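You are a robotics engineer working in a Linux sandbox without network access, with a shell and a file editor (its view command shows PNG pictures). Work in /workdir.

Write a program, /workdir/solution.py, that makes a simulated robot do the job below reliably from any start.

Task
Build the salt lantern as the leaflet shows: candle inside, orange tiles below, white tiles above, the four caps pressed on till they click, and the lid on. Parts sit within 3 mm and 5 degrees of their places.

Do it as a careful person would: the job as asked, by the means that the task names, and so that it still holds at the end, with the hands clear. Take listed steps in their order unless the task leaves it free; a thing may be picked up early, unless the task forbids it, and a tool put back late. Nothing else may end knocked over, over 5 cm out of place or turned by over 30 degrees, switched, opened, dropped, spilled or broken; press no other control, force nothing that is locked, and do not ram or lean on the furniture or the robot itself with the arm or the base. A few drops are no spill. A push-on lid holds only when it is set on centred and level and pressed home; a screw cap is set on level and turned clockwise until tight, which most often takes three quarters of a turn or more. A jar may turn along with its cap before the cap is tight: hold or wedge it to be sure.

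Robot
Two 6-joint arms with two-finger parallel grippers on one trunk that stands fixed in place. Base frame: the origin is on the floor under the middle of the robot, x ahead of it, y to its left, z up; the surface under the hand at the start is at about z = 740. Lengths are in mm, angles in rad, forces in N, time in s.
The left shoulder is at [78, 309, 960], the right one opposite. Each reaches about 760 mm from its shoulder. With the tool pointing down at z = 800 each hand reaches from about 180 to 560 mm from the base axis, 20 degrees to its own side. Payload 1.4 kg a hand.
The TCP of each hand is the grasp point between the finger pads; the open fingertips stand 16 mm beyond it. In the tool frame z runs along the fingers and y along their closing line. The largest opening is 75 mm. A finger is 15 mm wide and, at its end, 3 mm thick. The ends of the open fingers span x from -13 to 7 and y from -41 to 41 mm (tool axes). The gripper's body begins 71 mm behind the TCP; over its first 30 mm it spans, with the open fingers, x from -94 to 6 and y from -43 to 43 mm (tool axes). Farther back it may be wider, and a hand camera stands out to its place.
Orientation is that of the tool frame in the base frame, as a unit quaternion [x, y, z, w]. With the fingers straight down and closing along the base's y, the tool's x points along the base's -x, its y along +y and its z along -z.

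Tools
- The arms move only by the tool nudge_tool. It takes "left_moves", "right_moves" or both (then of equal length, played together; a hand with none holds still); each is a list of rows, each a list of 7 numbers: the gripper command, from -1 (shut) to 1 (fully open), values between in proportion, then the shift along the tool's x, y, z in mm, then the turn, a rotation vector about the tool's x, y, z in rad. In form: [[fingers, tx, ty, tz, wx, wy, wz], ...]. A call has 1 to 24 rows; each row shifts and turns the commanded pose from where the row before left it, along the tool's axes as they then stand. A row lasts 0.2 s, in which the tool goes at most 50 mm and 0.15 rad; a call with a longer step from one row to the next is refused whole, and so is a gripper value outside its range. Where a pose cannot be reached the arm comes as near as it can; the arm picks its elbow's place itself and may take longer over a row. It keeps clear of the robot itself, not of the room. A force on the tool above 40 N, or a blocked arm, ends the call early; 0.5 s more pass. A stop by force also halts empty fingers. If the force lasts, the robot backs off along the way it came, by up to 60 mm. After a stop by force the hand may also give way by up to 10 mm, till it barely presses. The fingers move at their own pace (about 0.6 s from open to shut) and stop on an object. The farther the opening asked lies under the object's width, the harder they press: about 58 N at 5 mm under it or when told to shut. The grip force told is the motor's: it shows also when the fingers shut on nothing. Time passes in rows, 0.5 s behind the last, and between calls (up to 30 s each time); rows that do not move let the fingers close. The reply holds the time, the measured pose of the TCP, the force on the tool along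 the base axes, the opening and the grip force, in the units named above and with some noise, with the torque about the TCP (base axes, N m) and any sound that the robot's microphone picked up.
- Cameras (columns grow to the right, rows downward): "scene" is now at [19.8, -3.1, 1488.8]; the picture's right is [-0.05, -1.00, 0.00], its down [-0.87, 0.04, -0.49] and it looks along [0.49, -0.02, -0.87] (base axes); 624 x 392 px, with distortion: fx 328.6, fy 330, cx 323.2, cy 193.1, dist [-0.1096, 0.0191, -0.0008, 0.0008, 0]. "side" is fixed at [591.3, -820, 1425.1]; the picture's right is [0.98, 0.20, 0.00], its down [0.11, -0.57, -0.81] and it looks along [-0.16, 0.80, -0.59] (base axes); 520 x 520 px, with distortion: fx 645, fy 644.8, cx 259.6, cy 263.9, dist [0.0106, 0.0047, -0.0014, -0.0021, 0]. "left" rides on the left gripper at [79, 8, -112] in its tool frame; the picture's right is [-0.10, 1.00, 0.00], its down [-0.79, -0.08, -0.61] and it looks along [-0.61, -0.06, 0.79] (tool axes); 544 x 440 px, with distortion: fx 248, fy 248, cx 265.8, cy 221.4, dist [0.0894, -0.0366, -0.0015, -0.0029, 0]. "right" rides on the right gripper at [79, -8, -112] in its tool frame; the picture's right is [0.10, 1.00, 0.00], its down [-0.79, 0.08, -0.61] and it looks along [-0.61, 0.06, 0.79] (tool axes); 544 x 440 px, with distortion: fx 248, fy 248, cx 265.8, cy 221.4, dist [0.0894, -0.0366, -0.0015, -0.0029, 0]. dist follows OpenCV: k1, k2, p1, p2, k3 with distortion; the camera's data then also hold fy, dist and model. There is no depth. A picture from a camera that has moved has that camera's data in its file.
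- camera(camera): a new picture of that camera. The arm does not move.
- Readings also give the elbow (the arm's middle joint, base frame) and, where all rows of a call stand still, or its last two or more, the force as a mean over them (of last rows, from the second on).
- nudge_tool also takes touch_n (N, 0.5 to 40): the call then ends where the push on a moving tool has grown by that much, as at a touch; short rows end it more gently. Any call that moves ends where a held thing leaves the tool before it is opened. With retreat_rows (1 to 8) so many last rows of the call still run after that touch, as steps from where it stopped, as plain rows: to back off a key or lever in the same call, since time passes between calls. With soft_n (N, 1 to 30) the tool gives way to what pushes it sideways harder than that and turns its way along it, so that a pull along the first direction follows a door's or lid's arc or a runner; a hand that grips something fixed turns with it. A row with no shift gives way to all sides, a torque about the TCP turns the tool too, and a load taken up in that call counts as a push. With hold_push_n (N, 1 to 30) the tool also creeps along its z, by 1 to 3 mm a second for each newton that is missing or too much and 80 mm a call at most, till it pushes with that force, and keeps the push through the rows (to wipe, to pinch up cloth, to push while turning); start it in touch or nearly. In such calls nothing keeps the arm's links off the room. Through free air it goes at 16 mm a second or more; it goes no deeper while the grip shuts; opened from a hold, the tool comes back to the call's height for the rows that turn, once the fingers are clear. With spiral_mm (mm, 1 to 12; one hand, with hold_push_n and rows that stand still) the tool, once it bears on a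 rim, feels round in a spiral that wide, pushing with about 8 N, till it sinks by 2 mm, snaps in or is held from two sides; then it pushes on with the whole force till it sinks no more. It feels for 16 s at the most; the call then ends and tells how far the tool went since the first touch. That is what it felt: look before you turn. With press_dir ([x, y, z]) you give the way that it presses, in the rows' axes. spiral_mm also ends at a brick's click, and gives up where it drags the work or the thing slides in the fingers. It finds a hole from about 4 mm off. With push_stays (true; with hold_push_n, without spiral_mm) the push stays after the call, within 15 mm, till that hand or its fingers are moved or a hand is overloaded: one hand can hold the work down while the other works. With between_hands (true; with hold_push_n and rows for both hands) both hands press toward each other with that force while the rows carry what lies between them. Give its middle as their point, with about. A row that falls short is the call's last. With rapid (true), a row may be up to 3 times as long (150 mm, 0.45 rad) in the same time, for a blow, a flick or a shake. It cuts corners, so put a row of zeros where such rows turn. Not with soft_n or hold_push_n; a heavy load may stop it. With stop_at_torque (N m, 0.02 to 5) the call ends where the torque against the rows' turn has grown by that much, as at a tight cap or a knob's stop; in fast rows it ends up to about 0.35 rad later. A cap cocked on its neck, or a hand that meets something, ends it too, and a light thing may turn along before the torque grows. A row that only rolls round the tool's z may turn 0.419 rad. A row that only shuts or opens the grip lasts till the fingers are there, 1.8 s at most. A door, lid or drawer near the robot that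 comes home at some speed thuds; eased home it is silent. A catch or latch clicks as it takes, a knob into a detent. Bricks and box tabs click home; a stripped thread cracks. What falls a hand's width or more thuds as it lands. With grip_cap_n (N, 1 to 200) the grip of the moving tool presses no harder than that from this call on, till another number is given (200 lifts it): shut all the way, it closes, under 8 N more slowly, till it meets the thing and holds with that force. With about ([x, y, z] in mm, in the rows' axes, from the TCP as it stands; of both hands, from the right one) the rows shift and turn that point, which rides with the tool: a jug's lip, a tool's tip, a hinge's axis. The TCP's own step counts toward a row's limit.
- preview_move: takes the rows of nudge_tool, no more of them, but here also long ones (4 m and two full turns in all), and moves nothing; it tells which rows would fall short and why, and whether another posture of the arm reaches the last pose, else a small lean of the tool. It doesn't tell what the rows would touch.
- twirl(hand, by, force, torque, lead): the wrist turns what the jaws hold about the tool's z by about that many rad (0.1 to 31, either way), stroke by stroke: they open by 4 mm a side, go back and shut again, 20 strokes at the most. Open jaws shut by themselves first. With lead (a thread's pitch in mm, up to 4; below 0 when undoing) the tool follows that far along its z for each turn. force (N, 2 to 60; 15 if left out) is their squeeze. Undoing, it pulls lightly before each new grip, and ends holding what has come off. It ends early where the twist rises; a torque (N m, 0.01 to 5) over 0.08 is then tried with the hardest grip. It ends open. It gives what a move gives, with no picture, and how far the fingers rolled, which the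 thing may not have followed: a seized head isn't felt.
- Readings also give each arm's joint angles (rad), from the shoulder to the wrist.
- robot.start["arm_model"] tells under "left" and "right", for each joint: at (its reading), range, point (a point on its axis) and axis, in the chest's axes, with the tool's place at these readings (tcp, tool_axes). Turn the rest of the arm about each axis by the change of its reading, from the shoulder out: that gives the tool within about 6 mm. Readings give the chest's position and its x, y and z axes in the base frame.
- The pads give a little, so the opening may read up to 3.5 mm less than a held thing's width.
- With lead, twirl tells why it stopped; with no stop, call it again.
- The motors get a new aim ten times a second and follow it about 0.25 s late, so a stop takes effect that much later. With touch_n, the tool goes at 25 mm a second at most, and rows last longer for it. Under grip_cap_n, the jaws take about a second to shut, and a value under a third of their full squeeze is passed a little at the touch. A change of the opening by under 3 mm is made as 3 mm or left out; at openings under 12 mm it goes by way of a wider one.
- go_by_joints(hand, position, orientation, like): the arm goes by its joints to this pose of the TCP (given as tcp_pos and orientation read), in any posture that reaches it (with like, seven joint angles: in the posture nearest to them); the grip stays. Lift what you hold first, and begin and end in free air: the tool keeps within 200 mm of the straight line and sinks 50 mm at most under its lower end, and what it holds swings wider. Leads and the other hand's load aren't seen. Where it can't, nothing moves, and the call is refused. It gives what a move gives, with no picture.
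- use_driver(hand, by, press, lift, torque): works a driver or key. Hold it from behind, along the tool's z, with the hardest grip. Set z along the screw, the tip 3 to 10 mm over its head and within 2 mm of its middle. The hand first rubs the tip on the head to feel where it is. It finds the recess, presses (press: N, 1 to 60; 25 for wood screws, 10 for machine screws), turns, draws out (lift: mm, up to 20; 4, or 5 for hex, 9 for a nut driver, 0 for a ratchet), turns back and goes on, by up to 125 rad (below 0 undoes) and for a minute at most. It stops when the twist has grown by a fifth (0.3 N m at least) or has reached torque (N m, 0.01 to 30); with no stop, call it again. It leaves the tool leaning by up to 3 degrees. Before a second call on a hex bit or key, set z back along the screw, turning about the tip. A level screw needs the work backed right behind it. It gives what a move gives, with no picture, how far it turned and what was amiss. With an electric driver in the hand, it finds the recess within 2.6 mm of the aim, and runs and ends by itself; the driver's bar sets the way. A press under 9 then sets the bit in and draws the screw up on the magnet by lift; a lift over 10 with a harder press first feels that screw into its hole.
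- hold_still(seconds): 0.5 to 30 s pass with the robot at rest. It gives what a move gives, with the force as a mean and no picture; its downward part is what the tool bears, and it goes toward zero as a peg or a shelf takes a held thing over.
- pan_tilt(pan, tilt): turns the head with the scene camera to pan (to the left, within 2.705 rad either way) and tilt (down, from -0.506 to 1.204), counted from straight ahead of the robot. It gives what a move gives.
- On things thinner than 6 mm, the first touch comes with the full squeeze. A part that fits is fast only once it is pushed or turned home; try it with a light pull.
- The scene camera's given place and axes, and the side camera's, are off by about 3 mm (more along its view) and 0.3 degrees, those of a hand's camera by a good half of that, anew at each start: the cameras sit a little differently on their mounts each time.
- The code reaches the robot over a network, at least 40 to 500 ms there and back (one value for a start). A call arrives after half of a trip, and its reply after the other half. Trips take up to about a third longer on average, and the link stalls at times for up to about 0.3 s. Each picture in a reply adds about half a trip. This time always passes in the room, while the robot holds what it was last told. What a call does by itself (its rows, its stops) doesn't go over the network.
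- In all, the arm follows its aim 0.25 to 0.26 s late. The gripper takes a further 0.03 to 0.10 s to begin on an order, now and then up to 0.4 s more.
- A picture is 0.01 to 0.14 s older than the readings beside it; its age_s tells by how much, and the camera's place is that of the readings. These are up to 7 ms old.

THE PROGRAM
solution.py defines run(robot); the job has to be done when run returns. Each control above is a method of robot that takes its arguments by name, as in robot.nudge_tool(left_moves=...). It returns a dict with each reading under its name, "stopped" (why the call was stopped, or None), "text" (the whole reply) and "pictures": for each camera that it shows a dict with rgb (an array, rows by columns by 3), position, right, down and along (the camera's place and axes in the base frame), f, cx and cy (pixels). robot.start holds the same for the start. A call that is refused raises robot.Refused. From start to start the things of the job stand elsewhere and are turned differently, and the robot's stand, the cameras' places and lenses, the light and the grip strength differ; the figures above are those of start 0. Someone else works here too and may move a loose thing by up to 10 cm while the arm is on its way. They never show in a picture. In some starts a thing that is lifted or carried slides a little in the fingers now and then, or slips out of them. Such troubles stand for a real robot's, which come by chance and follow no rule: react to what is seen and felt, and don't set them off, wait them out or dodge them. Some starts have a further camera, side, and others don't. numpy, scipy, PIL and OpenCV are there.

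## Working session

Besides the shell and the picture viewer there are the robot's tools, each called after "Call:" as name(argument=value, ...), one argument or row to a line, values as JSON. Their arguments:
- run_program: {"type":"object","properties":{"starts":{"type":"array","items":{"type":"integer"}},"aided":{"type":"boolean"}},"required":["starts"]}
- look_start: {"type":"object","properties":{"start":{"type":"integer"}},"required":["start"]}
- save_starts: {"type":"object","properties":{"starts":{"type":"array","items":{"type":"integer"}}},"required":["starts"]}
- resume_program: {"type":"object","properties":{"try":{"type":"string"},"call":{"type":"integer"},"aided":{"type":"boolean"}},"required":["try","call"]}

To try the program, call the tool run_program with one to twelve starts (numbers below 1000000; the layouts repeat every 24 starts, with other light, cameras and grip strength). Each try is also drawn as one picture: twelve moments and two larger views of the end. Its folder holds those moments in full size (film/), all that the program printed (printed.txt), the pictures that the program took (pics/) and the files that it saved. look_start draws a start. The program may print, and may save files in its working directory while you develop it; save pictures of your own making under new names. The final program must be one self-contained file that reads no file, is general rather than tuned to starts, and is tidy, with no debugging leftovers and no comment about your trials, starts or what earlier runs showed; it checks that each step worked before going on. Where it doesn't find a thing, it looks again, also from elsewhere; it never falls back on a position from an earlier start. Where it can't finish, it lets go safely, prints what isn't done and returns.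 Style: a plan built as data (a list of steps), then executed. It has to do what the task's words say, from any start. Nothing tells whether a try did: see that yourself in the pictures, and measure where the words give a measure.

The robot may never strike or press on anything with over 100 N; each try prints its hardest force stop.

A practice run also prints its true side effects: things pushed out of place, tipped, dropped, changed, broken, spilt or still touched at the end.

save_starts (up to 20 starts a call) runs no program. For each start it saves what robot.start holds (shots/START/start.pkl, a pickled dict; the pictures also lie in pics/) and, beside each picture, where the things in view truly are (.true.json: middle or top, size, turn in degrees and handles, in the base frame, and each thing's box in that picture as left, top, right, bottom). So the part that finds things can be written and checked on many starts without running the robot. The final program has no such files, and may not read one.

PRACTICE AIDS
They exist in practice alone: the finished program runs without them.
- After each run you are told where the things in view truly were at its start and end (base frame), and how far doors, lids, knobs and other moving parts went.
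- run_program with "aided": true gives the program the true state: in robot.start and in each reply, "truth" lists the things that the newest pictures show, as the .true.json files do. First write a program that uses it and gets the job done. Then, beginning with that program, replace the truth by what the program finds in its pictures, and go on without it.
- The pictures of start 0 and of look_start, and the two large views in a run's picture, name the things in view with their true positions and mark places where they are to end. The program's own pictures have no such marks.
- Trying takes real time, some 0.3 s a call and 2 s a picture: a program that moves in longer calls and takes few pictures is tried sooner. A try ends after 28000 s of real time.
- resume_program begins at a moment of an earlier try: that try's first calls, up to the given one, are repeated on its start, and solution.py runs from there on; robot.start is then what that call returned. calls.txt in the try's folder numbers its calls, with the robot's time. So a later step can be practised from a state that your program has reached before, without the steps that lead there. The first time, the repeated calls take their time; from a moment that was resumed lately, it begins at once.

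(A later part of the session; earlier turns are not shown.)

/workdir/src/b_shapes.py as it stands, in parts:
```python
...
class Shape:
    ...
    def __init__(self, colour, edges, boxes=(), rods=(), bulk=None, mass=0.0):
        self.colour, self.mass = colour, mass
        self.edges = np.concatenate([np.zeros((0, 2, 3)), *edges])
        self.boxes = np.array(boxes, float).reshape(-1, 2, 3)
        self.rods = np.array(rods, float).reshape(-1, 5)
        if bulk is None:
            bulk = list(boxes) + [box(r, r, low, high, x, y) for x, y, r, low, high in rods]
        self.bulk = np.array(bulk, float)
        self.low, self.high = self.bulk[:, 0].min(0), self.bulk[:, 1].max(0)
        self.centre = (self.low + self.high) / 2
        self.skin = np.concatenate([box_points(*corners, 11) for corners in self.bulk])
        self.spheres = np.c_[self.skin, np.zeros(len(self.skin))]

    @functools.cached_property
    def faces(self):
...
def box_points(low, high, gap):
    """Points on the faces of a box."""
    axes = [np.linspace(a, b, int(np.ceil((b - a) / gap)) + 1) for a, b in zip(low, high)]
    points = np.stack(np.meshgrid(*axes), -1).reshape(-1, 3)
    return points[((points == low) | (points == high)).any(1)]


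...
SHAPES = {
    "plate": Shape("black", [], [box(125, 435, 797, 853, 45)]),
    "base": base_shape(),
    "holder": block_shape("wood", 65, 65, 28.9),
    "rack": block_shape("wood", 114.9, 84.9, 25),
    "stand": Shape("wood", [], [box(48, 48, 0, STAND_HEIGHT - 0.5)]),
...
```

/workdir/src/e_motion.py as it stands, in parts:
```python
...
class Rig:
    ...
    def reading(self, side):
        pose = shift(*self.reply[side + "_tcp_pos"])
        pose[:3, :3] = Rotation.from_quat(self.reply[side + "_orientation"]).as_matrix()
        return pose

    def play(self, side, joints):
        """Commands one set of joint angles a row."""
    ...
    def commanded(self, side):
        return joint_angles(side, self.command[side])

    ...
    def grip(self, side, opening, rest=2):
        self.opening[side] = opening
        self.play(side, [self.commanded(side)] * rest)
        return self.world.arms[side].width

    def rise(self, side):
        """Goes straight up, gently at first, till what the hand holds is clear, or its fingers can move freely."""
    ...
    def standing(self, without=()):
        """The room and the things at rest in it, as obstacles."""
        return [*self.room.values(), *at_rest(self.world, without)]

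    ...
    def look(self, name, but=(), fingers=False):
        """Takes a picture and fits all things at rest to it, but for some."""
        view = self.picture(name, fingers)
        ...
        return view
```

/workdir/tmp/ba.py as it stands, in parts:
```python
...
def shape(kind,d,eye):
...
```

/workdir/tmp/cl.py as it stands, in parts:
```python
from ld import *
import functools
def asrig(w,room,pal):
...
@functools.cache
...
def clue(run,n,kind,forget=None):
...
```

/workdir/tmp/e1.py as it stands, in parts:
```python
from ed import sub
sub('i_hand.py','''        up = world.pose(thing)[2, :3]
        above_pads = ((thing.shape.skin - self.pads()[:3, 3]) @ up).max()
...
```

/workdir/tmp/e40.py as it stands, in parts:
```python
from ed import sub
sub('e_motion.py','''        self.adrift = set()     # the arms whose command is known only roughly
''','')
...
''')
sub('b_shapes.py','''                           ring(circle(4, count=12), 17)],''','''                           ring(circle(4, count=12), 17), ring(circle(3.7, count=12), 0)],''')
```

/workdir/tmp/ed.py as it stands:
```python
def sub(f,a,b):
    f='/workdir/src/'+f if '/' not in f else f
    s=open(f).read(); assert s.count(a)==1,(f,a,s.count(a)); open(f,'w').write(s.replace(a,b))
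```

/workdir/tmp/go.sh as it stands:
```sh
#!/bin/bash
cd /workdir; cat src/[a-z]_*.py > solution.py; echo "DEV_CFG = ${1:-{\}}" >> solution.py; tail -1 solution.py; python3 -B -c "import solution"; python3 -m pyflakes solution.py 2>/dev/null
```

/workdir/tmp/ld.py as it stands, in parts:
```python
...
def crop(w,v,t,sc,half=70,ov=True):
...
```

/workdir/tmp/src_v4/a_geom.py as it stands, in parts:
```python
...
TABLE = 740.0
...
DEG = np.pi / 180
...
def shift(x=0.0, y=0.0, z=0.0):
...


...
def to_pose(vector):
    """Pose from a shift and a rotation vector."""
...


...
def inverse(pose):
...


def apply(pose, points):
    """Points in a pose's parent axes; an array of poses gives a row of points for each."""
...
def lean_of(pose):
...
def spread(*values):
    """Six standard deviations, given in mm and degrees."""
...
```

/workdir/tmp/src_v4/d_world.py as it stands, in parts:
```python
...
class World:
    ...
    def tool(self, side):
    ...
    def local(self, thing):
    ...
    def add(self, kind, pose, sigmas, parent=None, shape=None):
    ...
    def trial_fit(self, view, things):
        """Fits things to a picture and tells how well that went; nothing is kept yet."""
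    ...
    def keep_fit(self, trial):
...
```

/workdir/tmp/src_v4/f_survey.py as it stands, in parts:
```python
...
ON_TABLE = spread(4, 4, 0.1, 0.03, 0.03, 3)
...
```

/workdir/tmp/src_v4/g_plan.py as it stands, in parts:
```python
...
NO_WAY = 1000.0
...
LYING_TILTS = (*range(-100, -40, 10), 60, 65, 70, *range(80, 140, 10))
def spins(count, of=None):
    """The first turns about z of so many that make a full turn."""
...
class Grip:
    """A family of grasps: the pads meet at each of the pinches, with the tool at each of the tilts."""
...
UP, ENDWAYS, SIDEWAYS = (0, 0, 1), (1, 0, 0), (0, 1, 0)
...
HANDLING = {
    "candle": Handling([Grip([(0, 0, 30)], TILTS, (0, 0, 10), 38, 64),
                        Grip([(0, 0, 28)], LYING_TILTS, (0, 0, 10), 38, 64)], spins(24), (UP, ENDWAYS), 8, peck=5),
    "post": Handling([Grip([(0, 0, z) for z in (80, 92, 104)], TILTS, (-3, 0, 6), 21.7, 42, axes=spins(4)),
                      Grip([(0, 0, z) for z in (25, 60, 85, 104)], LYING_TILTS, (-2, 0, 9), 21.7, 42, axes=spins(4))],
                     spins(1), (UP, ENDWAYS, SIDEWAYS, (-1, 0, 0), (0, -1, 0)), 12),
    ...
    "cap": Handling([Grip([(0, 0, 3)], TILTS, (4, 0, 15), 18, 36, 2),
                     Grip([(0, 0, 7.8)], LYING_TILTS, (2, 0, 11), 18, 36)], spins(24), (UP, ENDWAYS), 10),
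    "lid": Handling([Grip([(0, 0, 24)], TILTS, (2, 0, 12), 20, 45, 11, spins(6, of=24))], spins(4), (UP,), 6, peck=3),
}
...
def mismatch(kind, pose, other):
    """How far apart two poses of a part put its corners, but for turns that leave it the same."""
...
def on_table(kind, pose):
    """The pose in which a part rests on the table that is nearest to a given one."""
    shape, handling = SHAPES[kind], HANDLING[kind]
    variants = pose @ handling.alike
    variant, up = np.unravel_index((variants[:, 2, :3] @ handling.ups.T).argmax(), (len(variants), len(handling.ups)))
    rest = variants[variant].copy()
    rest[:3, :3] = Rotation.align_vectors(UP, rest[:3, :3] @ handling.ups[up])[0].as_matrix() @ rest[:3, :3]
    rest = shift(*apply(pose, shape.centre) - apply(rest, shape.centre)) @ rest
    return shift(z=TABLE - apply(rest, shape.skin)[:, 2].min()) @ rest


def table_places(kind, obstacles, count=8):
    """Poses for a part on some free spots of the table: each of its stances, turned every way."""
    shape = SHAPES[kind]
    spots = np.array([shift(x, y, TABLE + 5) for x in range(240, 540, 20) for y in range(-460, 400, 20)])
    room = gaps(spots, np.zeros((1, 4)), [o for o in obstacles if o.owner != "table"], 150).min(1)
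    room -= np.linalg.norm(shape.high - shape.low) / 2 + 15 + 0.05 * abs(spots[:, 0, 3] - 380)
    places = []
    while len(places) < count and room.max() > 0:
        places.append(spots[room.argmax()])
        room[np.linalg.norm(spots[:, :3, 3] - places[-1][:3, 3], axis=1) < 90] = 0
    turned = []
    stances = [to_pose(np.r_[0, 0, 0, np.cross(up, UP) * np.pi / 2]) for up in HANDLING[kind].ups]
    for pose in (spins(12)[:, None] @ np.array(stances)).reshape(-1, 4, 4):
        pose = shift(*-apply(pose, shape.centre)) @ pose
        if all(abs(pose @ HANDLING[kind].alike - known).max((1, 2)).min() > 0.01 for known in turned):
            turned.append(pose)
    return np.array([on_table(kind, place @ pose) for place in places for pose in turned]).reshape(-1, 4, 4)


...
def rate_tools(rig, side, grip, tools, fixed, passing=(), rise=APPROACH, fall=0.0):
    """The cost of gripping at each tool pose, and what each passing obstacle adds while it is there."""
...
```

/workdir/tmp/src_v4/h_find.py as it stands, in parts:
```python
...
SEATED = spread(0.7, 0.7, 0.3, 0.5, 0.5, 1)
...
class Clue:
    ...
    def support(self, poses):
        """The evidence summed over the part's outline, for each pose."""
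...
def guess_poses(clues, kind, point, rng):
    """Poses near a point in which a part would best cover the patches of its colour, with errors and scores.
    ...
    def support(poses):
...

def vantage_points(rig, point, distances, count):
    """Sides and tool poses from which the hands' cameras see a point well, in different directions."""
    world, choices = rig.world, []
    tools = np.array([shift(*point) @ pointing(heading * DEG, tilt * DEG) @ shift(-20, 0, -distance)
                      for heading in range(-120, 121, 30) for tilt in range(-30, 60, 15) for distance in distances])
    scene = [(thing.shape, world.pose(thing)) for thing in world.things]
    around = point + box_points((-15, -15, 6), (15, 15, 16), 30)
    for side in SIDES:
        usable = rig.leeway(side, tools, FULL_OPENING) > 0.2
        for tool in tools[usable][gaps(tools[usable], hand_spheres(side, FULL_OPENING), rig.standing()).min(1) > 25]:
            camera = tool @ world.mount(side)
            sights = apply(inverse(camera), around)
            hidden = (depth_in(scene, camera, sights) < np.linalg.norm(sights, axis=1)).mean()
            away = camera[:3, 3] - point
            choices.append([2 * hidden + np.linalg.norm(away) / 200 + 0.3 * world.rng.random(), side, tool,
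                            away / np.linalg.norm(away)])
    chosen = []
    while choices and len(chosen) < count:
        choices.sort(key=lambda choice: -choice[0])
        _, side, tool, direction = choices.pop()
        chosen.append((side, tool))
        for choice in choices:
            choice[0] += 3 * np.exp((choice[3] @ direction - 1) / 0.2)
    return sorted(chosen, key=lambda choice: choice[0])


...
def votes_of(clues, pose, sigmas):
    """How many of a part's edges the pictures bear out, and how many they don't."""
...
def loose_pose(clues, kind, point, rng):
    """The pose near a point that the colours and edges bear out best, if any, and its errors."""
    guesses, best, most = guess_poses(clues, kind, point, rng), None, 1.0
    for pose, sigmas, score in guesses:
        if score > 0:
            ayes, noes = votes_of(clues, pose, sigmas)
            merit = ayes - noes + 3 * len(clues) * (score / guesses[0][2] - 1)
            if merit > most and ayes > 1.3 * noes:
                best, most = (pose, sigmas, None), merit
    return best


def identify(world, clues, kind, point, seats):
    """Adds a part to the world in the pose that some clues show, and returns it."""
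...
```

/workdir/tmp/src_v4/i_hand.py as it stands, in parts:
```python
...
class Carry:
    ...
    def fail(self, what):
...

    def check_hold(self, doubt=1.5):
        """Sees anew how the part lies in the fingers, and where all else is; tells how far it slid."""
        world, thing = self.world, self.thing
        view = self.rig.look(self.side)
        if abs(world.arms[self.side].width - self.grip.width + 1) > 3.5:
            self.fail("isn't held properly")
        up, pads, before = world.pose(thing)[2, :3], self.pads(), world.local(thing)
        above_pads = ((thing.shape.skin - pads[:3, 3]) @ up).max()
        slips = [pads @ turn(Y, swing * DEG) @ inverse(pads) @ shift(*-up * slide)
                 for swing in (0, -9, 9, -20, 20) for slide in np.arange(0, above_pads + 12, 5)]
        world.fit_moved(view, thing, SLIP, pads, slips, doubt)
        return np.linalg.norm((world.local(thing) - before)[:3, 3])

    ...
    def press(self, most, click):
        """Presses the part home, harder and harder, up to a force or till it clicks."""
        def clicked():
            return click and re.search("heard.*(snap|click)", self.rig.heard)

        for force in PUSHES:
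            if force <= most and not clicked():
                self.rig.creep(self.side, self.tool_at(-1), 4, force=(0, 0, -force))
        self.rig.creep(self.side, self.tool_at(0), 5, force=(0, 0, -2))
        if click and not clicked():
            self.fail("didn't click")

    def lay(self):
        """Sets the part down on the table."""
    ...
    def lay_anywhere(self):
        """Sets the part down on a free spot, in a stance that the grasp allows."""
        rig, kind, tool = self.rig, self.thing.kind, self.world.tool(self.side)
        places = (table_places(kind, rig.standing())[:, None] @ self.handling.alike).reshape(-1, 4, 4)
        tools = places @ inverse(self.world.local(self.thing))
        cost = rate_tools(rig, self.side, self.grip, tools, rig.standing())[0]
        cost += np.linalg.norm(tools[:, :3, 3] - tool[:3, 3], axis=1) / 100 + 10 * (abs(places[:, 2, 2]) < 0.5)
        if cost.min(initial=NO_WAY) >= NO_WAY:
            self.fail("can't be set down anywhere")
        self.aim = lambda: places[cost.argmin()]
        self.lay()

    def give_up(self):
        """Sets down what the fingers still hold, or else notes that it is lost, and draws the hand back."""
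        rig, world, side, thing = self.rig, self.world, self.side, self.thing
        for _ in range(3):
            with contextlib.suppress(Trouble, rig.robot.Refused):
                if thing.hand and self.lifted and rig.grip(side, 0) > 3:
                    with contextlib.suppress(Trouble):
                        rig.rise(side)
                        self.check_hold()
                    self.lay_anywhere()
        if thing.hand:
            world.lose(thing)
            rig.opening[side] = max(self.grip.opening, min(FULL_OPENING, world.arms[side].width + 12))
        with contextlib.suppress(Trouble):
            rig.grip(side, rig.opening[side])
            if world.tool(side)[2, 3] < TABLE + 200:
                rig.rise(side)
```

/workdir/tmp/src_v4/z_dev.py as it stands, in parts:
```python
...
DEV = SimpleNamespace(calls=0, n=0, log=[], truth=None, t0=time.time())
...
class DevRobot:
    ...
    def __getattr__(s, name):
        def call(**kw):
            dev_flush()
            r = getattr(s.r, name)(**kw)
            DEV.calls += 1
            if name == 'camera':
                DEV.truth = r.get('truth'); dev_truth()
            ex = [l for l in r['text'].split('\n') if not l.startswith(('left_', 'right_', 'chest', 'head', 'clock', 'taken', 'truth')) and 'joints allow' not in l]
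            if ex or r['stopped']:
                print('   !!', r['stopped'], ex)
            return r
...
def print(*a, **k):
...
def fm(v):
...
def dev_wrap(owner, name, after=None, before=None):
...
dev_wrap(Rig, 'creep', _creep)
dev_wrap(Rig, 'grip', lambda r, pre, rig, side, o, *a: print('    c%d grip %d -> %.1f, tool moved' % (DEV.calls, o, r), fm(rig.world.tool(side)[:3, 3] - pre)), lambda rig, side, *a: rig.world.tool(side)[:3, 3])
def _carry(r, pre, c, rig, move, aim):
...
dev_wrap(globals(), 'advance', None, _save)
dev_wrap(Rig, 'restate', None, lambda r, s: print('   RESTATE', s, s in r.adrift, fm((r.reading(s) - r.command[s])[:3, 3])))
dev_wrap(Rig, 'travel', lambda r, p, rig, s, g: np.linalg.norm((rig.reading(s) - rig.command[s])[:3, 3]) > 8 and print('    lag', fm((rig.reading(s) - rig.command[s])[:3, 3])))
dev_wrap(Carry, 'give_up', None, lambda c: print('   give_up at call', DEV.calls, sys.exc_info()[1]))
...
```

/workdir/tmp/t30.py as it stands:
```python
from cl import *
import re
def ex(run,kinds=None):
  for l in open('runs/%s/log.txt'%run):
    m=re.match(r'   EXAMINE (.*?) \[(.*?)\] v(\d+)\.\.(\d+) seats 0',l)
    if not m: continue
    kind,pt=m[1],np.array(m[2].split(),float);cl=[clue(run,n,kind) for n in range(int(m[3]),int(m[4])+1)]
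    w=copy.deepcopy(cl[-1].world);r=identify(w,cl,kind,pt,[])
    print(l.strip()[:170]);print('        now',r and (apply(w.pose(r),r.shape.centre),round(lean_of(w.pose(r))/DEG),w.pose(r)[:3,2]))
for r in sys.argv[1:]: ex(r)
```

```bash
cd /workdir && cat > tmp/e41.py <<'E'
from ed import sub
sub('z_dev.py','''dev_wrap(Rig, 'restate', None, lambda r, s: print('   RESTATE', s, s in r.adrift, fm((r.reading(s) - r.command[s])[:3, 3])))
''','')
sub('z_dev.py','''            r = getattr(s.r, name)(**kw)
''','''            try: r = getattr(s.r, name)(**kw)
            except s.Refused as e: print('   !! REFUSED', name, e); raise
''')
sub('b_shapes.py','''        self.spheres = np.c_[self.skin, np.zeros(len(self.skin))]
''','''        self.spheres = np.c_[self.skin, np.zeros(len(self.skin))]
        self.corners = np.concatenate([self.edges[:, 0], *(box_points(*corners, 1000) for corners in self.boxes)])
''')
sub('g_plan.py','''    return shift(z=TABLE - apply(rest, shape.skin)[:, 2].min()) @ rest
''','''    return shift(z=TABLE - apply(rest, shape.corners)[:, 2].min()) @ rest
''')
sub('g_plan.py','''for up in HANDLING[kind].ups]
''','''for up in HANDLING[kind].ups if up[2] >= 0]
''')
sub('g_plan.py','''                     Grip([(0, 0, 7.8)], LYING_TILTS, (2, 0, 11), 18, 36)], spins(24), (UP, ENDWAYS), 10),
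''','''                     Grip([(0, 0, 7.8)], range(60, 320, 10), (2, 0, 11), 18, 36)],
                    spins(24), (UP, ENDWAYS, (0.707, 0, -0.707), (0, 0, -1)), 10),
''')
sub('i_hand.py','''        view = self.rig.look(self.side)
        if abs(world.arms[self.side].width - self.grip.width + 1) > 3.5:
            self.fail("isn't held properly")
''','''        view = self.rig.look(self.side)
        self.check_width()
''')
sub('i_hand.py','''    def check_hold(self, doubt=1.5):
''','''    def check_width(self):
        if abs(self.world.arms[self.side].width - self.grip.width + 1) > 3.5:
            self.fail("isn't held properly")

    def check_hold(self, doubt=1.5):
''')
sub('i_hand.py','''force=(0, 0, -force))
''','''force=(0, 0, -force))
                self.check_width()
''')
sub('i_hand.py','''        places = (table_places(kind, rig.standing())[:, None] @ self.handling.alike).reshape(-1, 4, 4)
        tools = places @ inverse(self.world.local(self.thing))
        cost = rate_tools(rig, self.side, self.grip, tools, rig.standing())[0]
        cost += np.linalg.norm(tools[:, :3, 3] - tool[:3, 3], axis=1) / 100 + 10 * (abs(places[:, 2, 2]) < 0.5)
        if cost.min(initial=NO_WAY) >= NO_WAY:
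            self.fail("can't be set down anywhere")
        self.aim = lambda: places[cost.argmin()]
        self.lay()
''','''        places = (table_places(kind, rig.standing())[:, None] @ self.handling.alike).reshape(-1, 4, 4)
        for ends in (shift(z=up) @ places for up in (0, 4, 10, 20)):
            tools = ends @ inverse(self.world.local(self.thing))
            cost = rate_tools(rig, self.side, self.grip, tools, rig.standing())[0]
            cost += np.linalg.norm(tools[:, :3, 3] - tool[:3, 3], axis=1) / 100 + 10 * (abs(ends[:, 2, 2]) < 0.5)
            if cost.min(initial=NO_WAY) < NO_WAY:
                self.aim = ends[cost.argmin()].copy
                return self.lay()
        return self.fail("can't be set down anywhere")
''')
sub('i_hand.py','''                if thing.hand and self.lifted and rig.grip(side, 0) > 3:
                    with contextlib.suppress(Trouble):
                        rig.rise(side)
                        self.check_hold()
                    self.lay_anywhere()
''','''                if thing.hand and self.lifted:
                    rig.grip(side, 0)
                    self.check_width()
                    with contextlib.suppress(Trouble):
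                        rig.rise(side)
                    self.check_hold()
                    self.lay_anywhere()
''')
sub('e_motion.py','''        self.play(side, [self.commanded(side)] * rest)
        return self.world.arms[side].width
''','''        self.play(side, [self.commanded(side)] * rest)
''')
sub('z_dev.py',"% (DEV.calls, o, r)","% (DEV.calls, o, rig.world.arms[side].width)")
E
cd tmp && python3 e41.py && cat > t33.py <<'E'
from cl import *
run='023_start112'
for a,pt in ((147,(524.3,-160.3,740)),(194,(525.5,-168.1,740)),(241,(523.6,-163.9,740)),(269,(467.3,-407.9,740)),(313,(307.2,-87.4,740)),(324,(308.6,-87.5,740)),(336,(307.8,-87.5,740)),(376,(313.8,-43.4,740)),(384,(307.3,-87.5,740)),(257,(146.8,145.1,740)),(140,(563.7,113.5,769.0)),(150,(372.4,-159.1,889.5))):
    cl=[clue(run,n,'cap') for n in range(a,a+3)]
    w=copy.deepcopy(cl[-1].world);pt=np.array(pt,float)
    g=guess_poses(cl,'cap',pt,w.rng)
    print(a,pt)
    for pose,sig,sc in g:
        if sc>0:
            ay,no=votes_of(cl,pose,sig);print('     ',apply(pose,SHAPES['cap'].centre),'lean %3.0f dir %4.0f %s sc %.0f votes %.1f:%.1f merit %.1f'%(lean_of(pose)/DEG,np.arctan2(pose[1,2],pose[0,2])/DEG,'rest' if sig[2]<.2 else 'free',sc,ay,no,ay-no+9*(sc/g[0][2]-1)))
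E
time python3 -B t33.py | cut -c1-120
```

```text
147 [ 524.3 -160.3  740. ]
      [ 520.02 -169.1   748.9 ] lean 135 dir   73 rest sc 1109 votes 5.8:5.3 merit 0.4
      [ 520.32 -168.61  748.5 ] lean   0 dir   -3 rest sc 966 votes 4.7:7.6 merit -4.0
      [ 520.63 -169.4   751.43] lean  40 dir  -96 free sc 850 votes 5.1:4.8 merit -1.8
194 [ 525.5 -168.1  740. ]
      [ 521.94 -166.62  748.9 ] lean 135 dir   32 rest sc 1135 votes 6.7:6.0 merit 0.7
      [ 521.92 -167.47  748.5 ] lean   0 dir -160 rest sc 1021 votes 5.0:5.1 merit -1.1
      [ 520.59 -169.95  749.21] lean  90 dir  -97 rest sc 955 votes 5.9:5.5 merit -1.1
      [ 521.32 -170.41  748.5 ] lean   0 dir   82 rest sc 940 votes 4.7:5.8 merit -2.6
      [ 520.59 -169.95  748.9 ] lean 135 dir   83 rest sc 926 votes 5.9:5.6 merit -1.4
241 [ 523.6 -163.9  740. ]
      [ 519.93 -169.97  748.9 ] lean 135 dir   68 rest sc 1084 votes 6.2:4.8 merit 1.4
      [ 520.62 -171.21  749.21] lean  90 dir -100 rest sc 1016 votes 4.9:8.2 merit -3.8
      [ 520.85 -170.68  748.5 ] lean   0 dir   88 rest sc 930 votes 4.9:7.0 merit -3.4
      [ 519.93 -169.97  751.32] lean  36 dir -113 free sc 823 votes 5.0:4.5 merit -1.7
      [ 520.85 -170.68  750.47] lean  25 dir  -92 free sc 815 votes 5.4:3.5 merit -0.3
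      [ 520.62 -171.21  751.45] lean  59 dir -101 free sc 807 votes 5.5:4.9 merit -1.7
269 [ 467.3 -407.9  740. ]
      [ 461.82 -403.13  748.9 ] lean 135 dir   15 rest sc 1131 votes 5.0:5.7 merit -0.7
      [ 461.82 -403.13  748.5 ] lean   0 dir -166 rest sc 1023 votes 7.2:3.2 merit 3.1
      [ 460.05 -402.81  748.9 ] lean 135 dir   -2 rest sc 1003 votes 5.5:6.4 merit -1.9
      [ 460.05 -402.33  751.96] lean  36 dir -176 free sc 852 votes 6.2:4.0 merit -0.0
      [ 461.82 -403.13  748.98] lean 156 dir   18 free sc 838 votes 6.4:4.8 merit -0.7
313 [307.2 -87.4 740. ]
      [305.36 -86.91 748.5 ] lean 180 dir -171 rest sc 996 votes 6.3:5.3 merit 1.0
      [305.45 -87.21 748.5 ] lean   0 dir   74 rest sc 951 votes 6.8:4.7 merit 1.7
      [305.23 -87.41 748.9 ] lean 135 dir   35 rest sc 820 votes 6.1:4.6 merit -0.1
      [305.61 -87.37 750.4 ] lean  16 dir -146 free sc 736 votes 7.1:3.2 merit 1.5
324 [308.6 -87.5 740. ]
      [305.75 -87.36 748.5 ] lean 180 dir   15 rest sc 1006 votes 7.7:4.1 merit 3.6
      [305.75 -87.7  748.5 ] lean   0 dir  174 rest sc 1000 votes 7.5:4.6 merit 2.9
      [305.33 -87.77 750.79] lean  19 dir -171 free sc 742 votes 6.4:3.7 merit 0.4
336 [307.8 -87.5 740. ]
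      [305.22 -86.68 748.5 ] lean 180 dir -138 rest sc 1166 votes 7.6:4.1 merit 3.5
      [305.88 -86.   748.5 ] lean   0 dir   11 rest sc 1165 votes 6.6:4.8 merit 1.8
      [305.15 -86.1  748.9 ] lean 135 dir   26 rest sc 977 votes 7.3:3.9 merit 1.9
      [305.61 -86.67 751.09] lean  15 dir -151 free sc 834 votes 5.2:5.0 merit -2.3
376 [313.8 -43.4 740. ]
      [306.03 -86.43 748.5 ] lean   0 dir   66 rest sc 1129 votes 8.1:4.5 merit 3.5
      [305.59 -86.73 748.5 ] lean 180 dir -170 rest sc 1070 votes 7.2:5.3 merit 1.4
      [305.42 -86.94 750.2 ] lean  10 dir  145 free sc 814 votes 6.1:5.8 merit -2.2
384 [307.3 -87.5 740. ]
      [305.01 -87.12 748.5 ] lean 180 dir -155 rest sc 1173 votes 7.6:4.2 merit 3.4
      [305.26 -86.75 748.5 ] lean   0 dir    3 rest sc 1151 votes 6.7:4.6 merit 1.9
      [305.46 -85.9  750.95] lean  13 dir -169 free sc 839 votes 6.2:4.3 merit -0.7
257 [146.8 145.1 740. ]
140 [563.7 113.5 769. ]
      [547.35  47.78 757.78] lean  66 dir  -46 free sc 8 votes 0.0:0.0 merit 0.0
150 [ 372.4 -159.1  889.5]
      [ 336.71 -155.56  948.18] lean 152 dir  -22 free sc 46 votes 4.8:8.1 merit -3.3
      [ 327.77 -154.58  950.79] lean 106 dir    7 free sc 45 votes 4.7:7.6 merit -3.1
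      [ 327.77 -154.58  950.79] lean  74 dir -173 free sc 34 votes 5.4:9.7 merit -6.7
real	0m54.377s
user	1m19.281s
sys	0m0.563s
```

```bash
cd /workdir/tmp && cat > t34.py <<'E'
from cl import *
run='023_start112'
def stances(kind,count):
    shape=SHAPES[kind];turned=[]
    ups=[np.pad(Rotation.align_vectors(UP,up)[0].as_matrix(),(0,1))+np.diag([0,0,0,1]) for up in HANDLING[kind].ups]
    for pose in (spins(count)[:, None] @ np.array(ups)).reshape(-1, 4, 4):
        pose = shift(*-apply(pose, shape.centre)) @ pose
        if all(abs(pose @ HANDLING[kind].alike - known).max((1, 2)).min() > 0.01 for known in turned):
            turned.append(pose)
    return np.array(turned)
rows=[]
for a,pt in ((147,(524.3,-160.3,740)),(194,(525.5,-168.1,740)),(269,(467.3,-407.9,740)),(313,(307.2,-87.4,740)),(336,(307.8,-87.5,740)),(376,(313.8,-43.4,740))):
    cl=[clue(run,n,'cap') for n in range(a,a+3)]
    w=copy.deepcopy(cl[-1].world);pt=np.array(pt,float)
    g=guess_poses(cl,'cap',pt,w.rng);c=apply(g[0][0],SHAPES['cap'].centre)
    print(a,pt);res=[];sig=spread(2,2,.05,.02,.02,8)
    for s in stances('cap',24):
        pose=on_table('cap',shift(*c)@s);ay,no=votes_of(cl,pose,sig);res.append((ay-no,ay,no,pose,sum(k.support(pose[None]) for k in cl)[0]))
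    res.sort(key=lambda r:-r[0])
    for m,ay,no,pose,sc in res[:5]: print('     lean %3.0f dir %4.0f sc %.0f votes %.1f:%.1f'%(lean_of(pose)/DEG,np.arctan2(pose[1,2],pose[0,2])/DEG,sc,ay,no))
    row=[]
    for k in cl:
        t=k.world.add('cap',res[0][3],sig);tr=k.world.trial_fit(k.view,[t]);k.world.keep_fit(tr);row.append(crop(k.world,k.view,t,6,22)[:184])
    rows.append(np.hstack(row))
cv2.imwrite('m.png',np.vstack([np.hstack(rows[i:i+2]) for i in (0,2,4)]))
E
time python3 -B t34.py | cut -c1-120
```

```text
147 [ 524.3 -160.3  740. ]
     lean 135 dir -165 sc 829 votes 10.1:1.5
     lean 135 dir -150 sc 856 votes 10.1:1.6
     lean 135 dir  180 sc 867 votes 10.0:1.7
     lean 135 dir  165 sc 812 votes 9.4:3.3
     lean 135 dir -135 sc 839 votes 8.4:3.9
194 [ 525.5 -168.1  740. ]
     lean 135 dir -165 sc 626 votes 9.6:2.7
     lean 135 dir  180 sc 668 votes 9.7:2.9
     lean 135 dir -150 sc 618 votes 10.1:3.5
     lean 135 dir -135 sc 626 votes 9.7:3.7
     lean 135 dir  165 sc 733 votes 9.3:4.4
269 [ 467.3 -407.9  740. ]
     lean 180 dir    0 sc 1090 votes 9.1:2.0
     lean  90 dir  -30 sc 827 votes 8.0:3.8
     lean  90 dir   45 sc 934 votes 7.3:3.2
     lean  90 dir  135 sc 858 votes 7.9:4.3
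     lean  90 dir  150 sc 827 votes 7.6:4.2
313 [307.2 -87.4 740. ]
     lean  90 dir  -45 sc 793 votes 10.0:1.7
     lean  90 dir  -30 sc 692 votes 10.2:2.4
     lean  90 dir  -15 sc 654 votes 11.2:3.5
     lean  90 dir  150 sc 744 votes 11.4:4.0
     lean  90 dir  135 sc 819 votes 9.3:3.5
336 [307.8 -87.5 740. ]
     lean  90 dir  -45 sc 849 votes 8.8:2.2
     lean  90 dir  -30 sc 823 votes 8.7:2.2
     lean 135 dir -120 sc 902 votes 7.3:3.3
     lean 135 dir   75 sc 961 votes 6.8:3.2
     lean  90 dir  -60 sc 822 votes 8.1:4.7
376 [313.8 -43.4 740. ]
     lean  90 dir  -45 sc 786 votes 10.2:2.1
     lean  90 dir  -30 sc 755 votes 9.7:2.6
     lean  90 dir  -60 sc 762 votes 9.9:3.2
     lean  90 dir  150 sc 836 votes 8.1:4.2
     lean  90 dir  135 sc 863 votes 8.0:4.3
real	0m59.938s
user	1m43.274s
sys	0m0.559s
```

View /workdir/tmp/m.png

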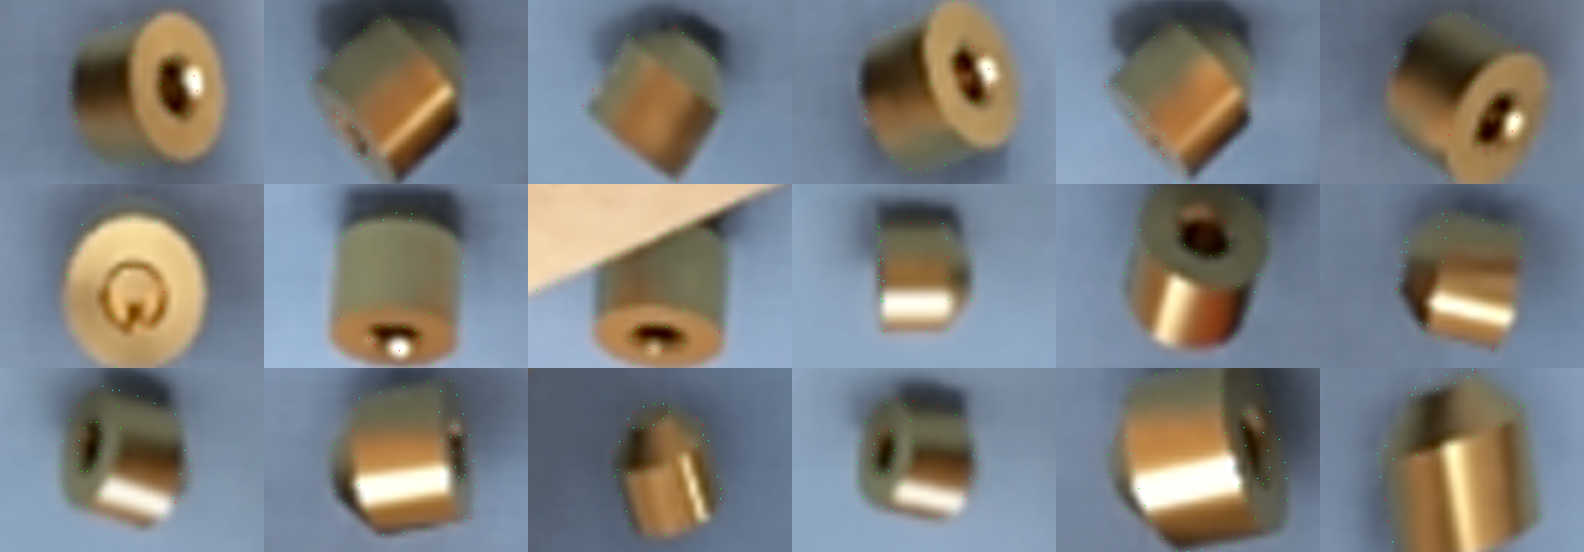

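```bash
cd /workdir/tmp && cat > e42.py <<'E'
from ed import sub
sub('g_plan.py','''def table_places(kind, obstacles, count=8):
    """Poses for a part on some free spots of the table: each of its stances, turned every way."""
''','''def stances(kind, count):
    """The ways in which a part can rest, each turned in so many directions, with its middle at the origin."""
    handling, found = HANDLING[kind], []
    for up, spin in itertools.product(handling.ups, spins(count)):
        pose = spin @ to_pose(np.r_[0, 0, 0, Rotation.align_vectors(UP, up)[0].as_rotvec()]) @ shift(*-SHAPES[kind].centre)
        if all(mismatch(kind, pose, known) > 0.1 for known in found):
            found.append(pose)
    return np.array(found)


def table_places(kind, obstacles, count=8):
    """Poses for a part on some free spots of the table, standing or lying."""
''')
sub('g_plan.py','''    turned = []
    stances = [to_pose(np.r_[0, 0, 0, np.cross(up, UP) * np.pi / 2]) for up in HANDLING[kind].ups if up[2] >= 0]
    for pose in (spins(12)[:, None] @ np.array(stances)).reshape(-1, 4, 4):
        pose = shift(*-apply(pose, shape.centre)) @ pose
        if all(abs(pose @ HANDLING[kind].alike - known).max((1, 2)).min() > 0.01 for known in turned):
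            turned.append(pose)
''','''    turned = [pose for pose in stances(kind, 12) if pose[2, 2] > -0.1]
''')
sub('h_find.py','''    guesses, best, most = guess_poses(clues, kind, point, rng), None, 1.0
''','''    guesses, best, most = guess_poses(clues, kind, point, rng), None, 1.0
    if kind == "cap":           # it is too round for its patch of colour to tell how it lies
        centre, score = apply(guesses[0][0], SHAPES[kind].centre), guesses[0][2]
        guesses = [(on_table(kind, pose), spread(2, 2, 0.1, 0.1, 0.1, 9), score) if centre[2] < TABLE + 16
                   else (pose, spread(2, 2, 2, 4, 4, 9), score) for pose in shift(*centre) @ stances(kind, 18)]
''')
E
python3 e42.py; cat > t35.py <<'E'
from cl import *
for k in HANDLING: print(k,len(stances(k,12)))
run='023_start112'
for a,pt in ((147,(524.3,-160.3,740)),(241,(523.6,-163.9,740)),(269,(467.3,-407.9,740)),(324,(308.6,-87.5,740)),(384,(307.3,-87.5,740)),(257,(146.8,145.1,740)),(140,(563.7,113.5,769.0)),(143,(539.9,48.2,768.8)),(150,(372.4,-159.1,889.5)),(164,(597,320,740)),(187,(678,-285,740)),(205,(369.9,-156.7,889.1))):
    cl=[clue(run,n,'cap') for n in range(a,a+3)]
    w=copy.deepcopy(cl[-1].world);r=identify(w,cl,'cap',np.array(pt,float),[])
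    print(a,pt,r and (apply(w.pose(r),r.shape.centre),round(lean_of(w.pose(r))/DEG),w.pose(r)[:3,2],votes_of(cl,w.pose(r),SEATED)))
E
time python3 -B t35.py; cd ..; python3 -B tmp/t30.py 023_start107 023_start113 022_start107 | cut -c1-200 | head -60
```

```text
candle 13
post 60
orange tile 18
white tile 18
frame 3
cap 26
lid 3
147 (524.3, -160.3, 740) (array([ 519.74, -168.42,  748.9 ]), 135, array([-0.69, -0.16, -0.71]), array([10.47,  1.39]))
241 (523.6, -163.9, 740) (array([ 519.48, -170.52,  748.89]), 135, array([-0.68, -0.18, -0.71]), array([10.18,  1.43]))
269 (467.3, -407.9, 740) (array([ 460.48, -402.3 ,  748.48]), 180, array([-0.,  0., -1.]), array([9.61, 1.16]))
324 (308.6, -87.5, 740) (array([307.12, -87.51, 749.12]), 90, array([ 0.82, -0.57, -0.  ]), array([12.22,  1.93]))
384 (307.3, -87.5, 740) (array([307.33, -87.77, 749.11]), 90, array([ 0.79, -0.61, -0.  ]), array([8.94, 2.03]))
257 (146.8, 145.1, 740) None
140 (563.7, 113.5, 769.0) None
143 (539.9, 48.2, 768.8) None
150 (372.4, -159.1, 889.5) None
164 (597, 320, 740) None
187 (678, -285, 740) None
205 (369.9, -156.7, 889.1) None
EXAMINE cap [665.6 -394.1 740.0] v131..133 seats 0 -> None
        now None
EXAMINE cap [673.0 461.2 740.0] v134..136 seats 0 -> None
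        now None
EXAMINE cap [710.8 461.2 740.0] v137..137 seats 0 -> None
        now None
EXAMINE cap [226.8 -162.9 740.0] v139..141 seats 0 -> [228.0 -163.3 748.5] lean 0 yaw -48  TRUE brass  [13.0 4.3 -0.5] tilt 0 yaw -68.0
        now (array([ 227.97, -163.34,  748.5 ]), 0, array([0., 0., 1.]))
EXAMINE candle [566.6 248.2 740.0] v10..12 seats 0 -> [552.4 236.3 771.0] lean 0 yaw -26  TRUE batter [-13.4 -0.3 0.0] tilt 0 yaw -45.0
        now (array([552.5 , 235.84, 771.  ]), 0, array([-0.,  0.,  1.]))
EXAMINE cap [665.9 -392.6 740.0] v129..131 seats 0 -> None
        now None
EXAMINE cap [661.1 463.8 740.0] v132..134 seats 0 -> None
        now None
EXAMINE cap [715.1 463.6 740.0] v135..136 seats 0 -> None
        now None
EXAMINE cap [226.0 -160.2 740.0] v138..140 seats 0 -> [227.5 -162.1 748.5] lean 0 yaw 46  TRUE brass  [13.5 3.1 -0.5] tilt 0 yaw -68.0
        now (array([ 227.45, -162.11,  748.5 ]), 0, array([-0.,  0.,  1.]))
EXAMINE cap [561.0 -386.8 740.0] v143..145 seats 0 -> [556.6 -384.6 748.5] lean 0 yaw -73  TRUE brass  [-315.6 225.6 -0.5] tilt 0 yaw -68.0
        now (array([ 556.63, -384.57,  748.49]), 0, array([0., 0., 1.]))
EXAMINE cap [612.7 -607.6 740.0] v148..150 seats 0 -> [610.0 -606.9 750.9] lean 41 yaw -147  TRUE brass  [-369.0 447.9 -2.9] tilt 0 yaw -68.0
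        now (array([ 610.19, -606.34,  748.5 ]), 0, array([-0.,  0.,  1.]))
EXAMINE cap [709.5 463.0 740.0] v153..154 seats 0 -> None
        now None
EXAMINE cap [707.5 -409.0 740.0] v155..157 seats 0 -> None
        now None
EXAMINE cap [612.7 -608.5 740.0] v158..160 seats 0 -> [609.9 -606.2 752.2] lean 36 yaw -127  TRUE brass  [-368.9 447.2 -4.2] tilt 0 yaw -68.0
        now (array([ 612.91, -608.55,  748.5 ]), 180, array([-0., -0., -1.]))
real	1m18.642s
user	2m8.785s
sys	0m0.763s
```

```bash
cd /workdir/tmp && cat > e43.py <<'E'
from ed import sub
sub('h_find.py','''    if kind == "cap":           # it is too round for its patch of colour to tell how it lies
        centre, score = apply(guesses[0][0], SHAPES[kind].centre), guesses[0][2]
        guesses = [(on_table(kind, pose), spread(2, 2, 0.1, 0.1, 0.1, 9), score) if centre[2] < TABLE + 16
                   else (pose, spread(2, 2, 2, 4, 4, 9), score) for pose in shift(*centre) @ stances(kind, 18)]
''','''    if kind == "cap":
        guesses = all_stances(kind, *guesses[0])
''')
sub('h_find.py','''def vantage_points(''','''def all_stances(kind, pose, sigmas, score):
    """Guesses at one place for a part that is too round for its patch of colour to tell how it lies."""
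    centre = apply(pose, SHAPES[kind].centre)
    poses = shift(*centre) @ stances(kind, 18)
    if centre[2] < TABLE + 16:
        poses, sigmas = [on_table(kind, pose) for pose in poses], ON_TABLE / 2
    return [(pose, np.r_[sigmas[:5], 9 * DEG], score * (1 if lean_of(pose) < 0.1 else 0.88)) for pose in poses]


def vantage_points(''')
E
python3 e43.py; cd ..; python3 -B tmp/t30.py 022_start107 | cut -c1-200 | tail -2; tmp/go.sh '{"drops":{"112":{"cap":[0.25,0.3],"lid":[0.2]}}}'
```

```text
EXAMINE cap [612.7 -608.5 740.0] v158..160 seats 0 -> [609.9 -606.2 752.2] lean 36 yaw -127  TRUE brass  [-368.9 447.2 -4.2] tilt 0 yaw -68.0
        now (array([ 612.86, -608.53,  748.5 ]), 180, array([-0., -0., -1.]))
DEV_CFG = {"drops":{"112":{"cap":[0.25,0.3],"lid":[0.2]}}}
```

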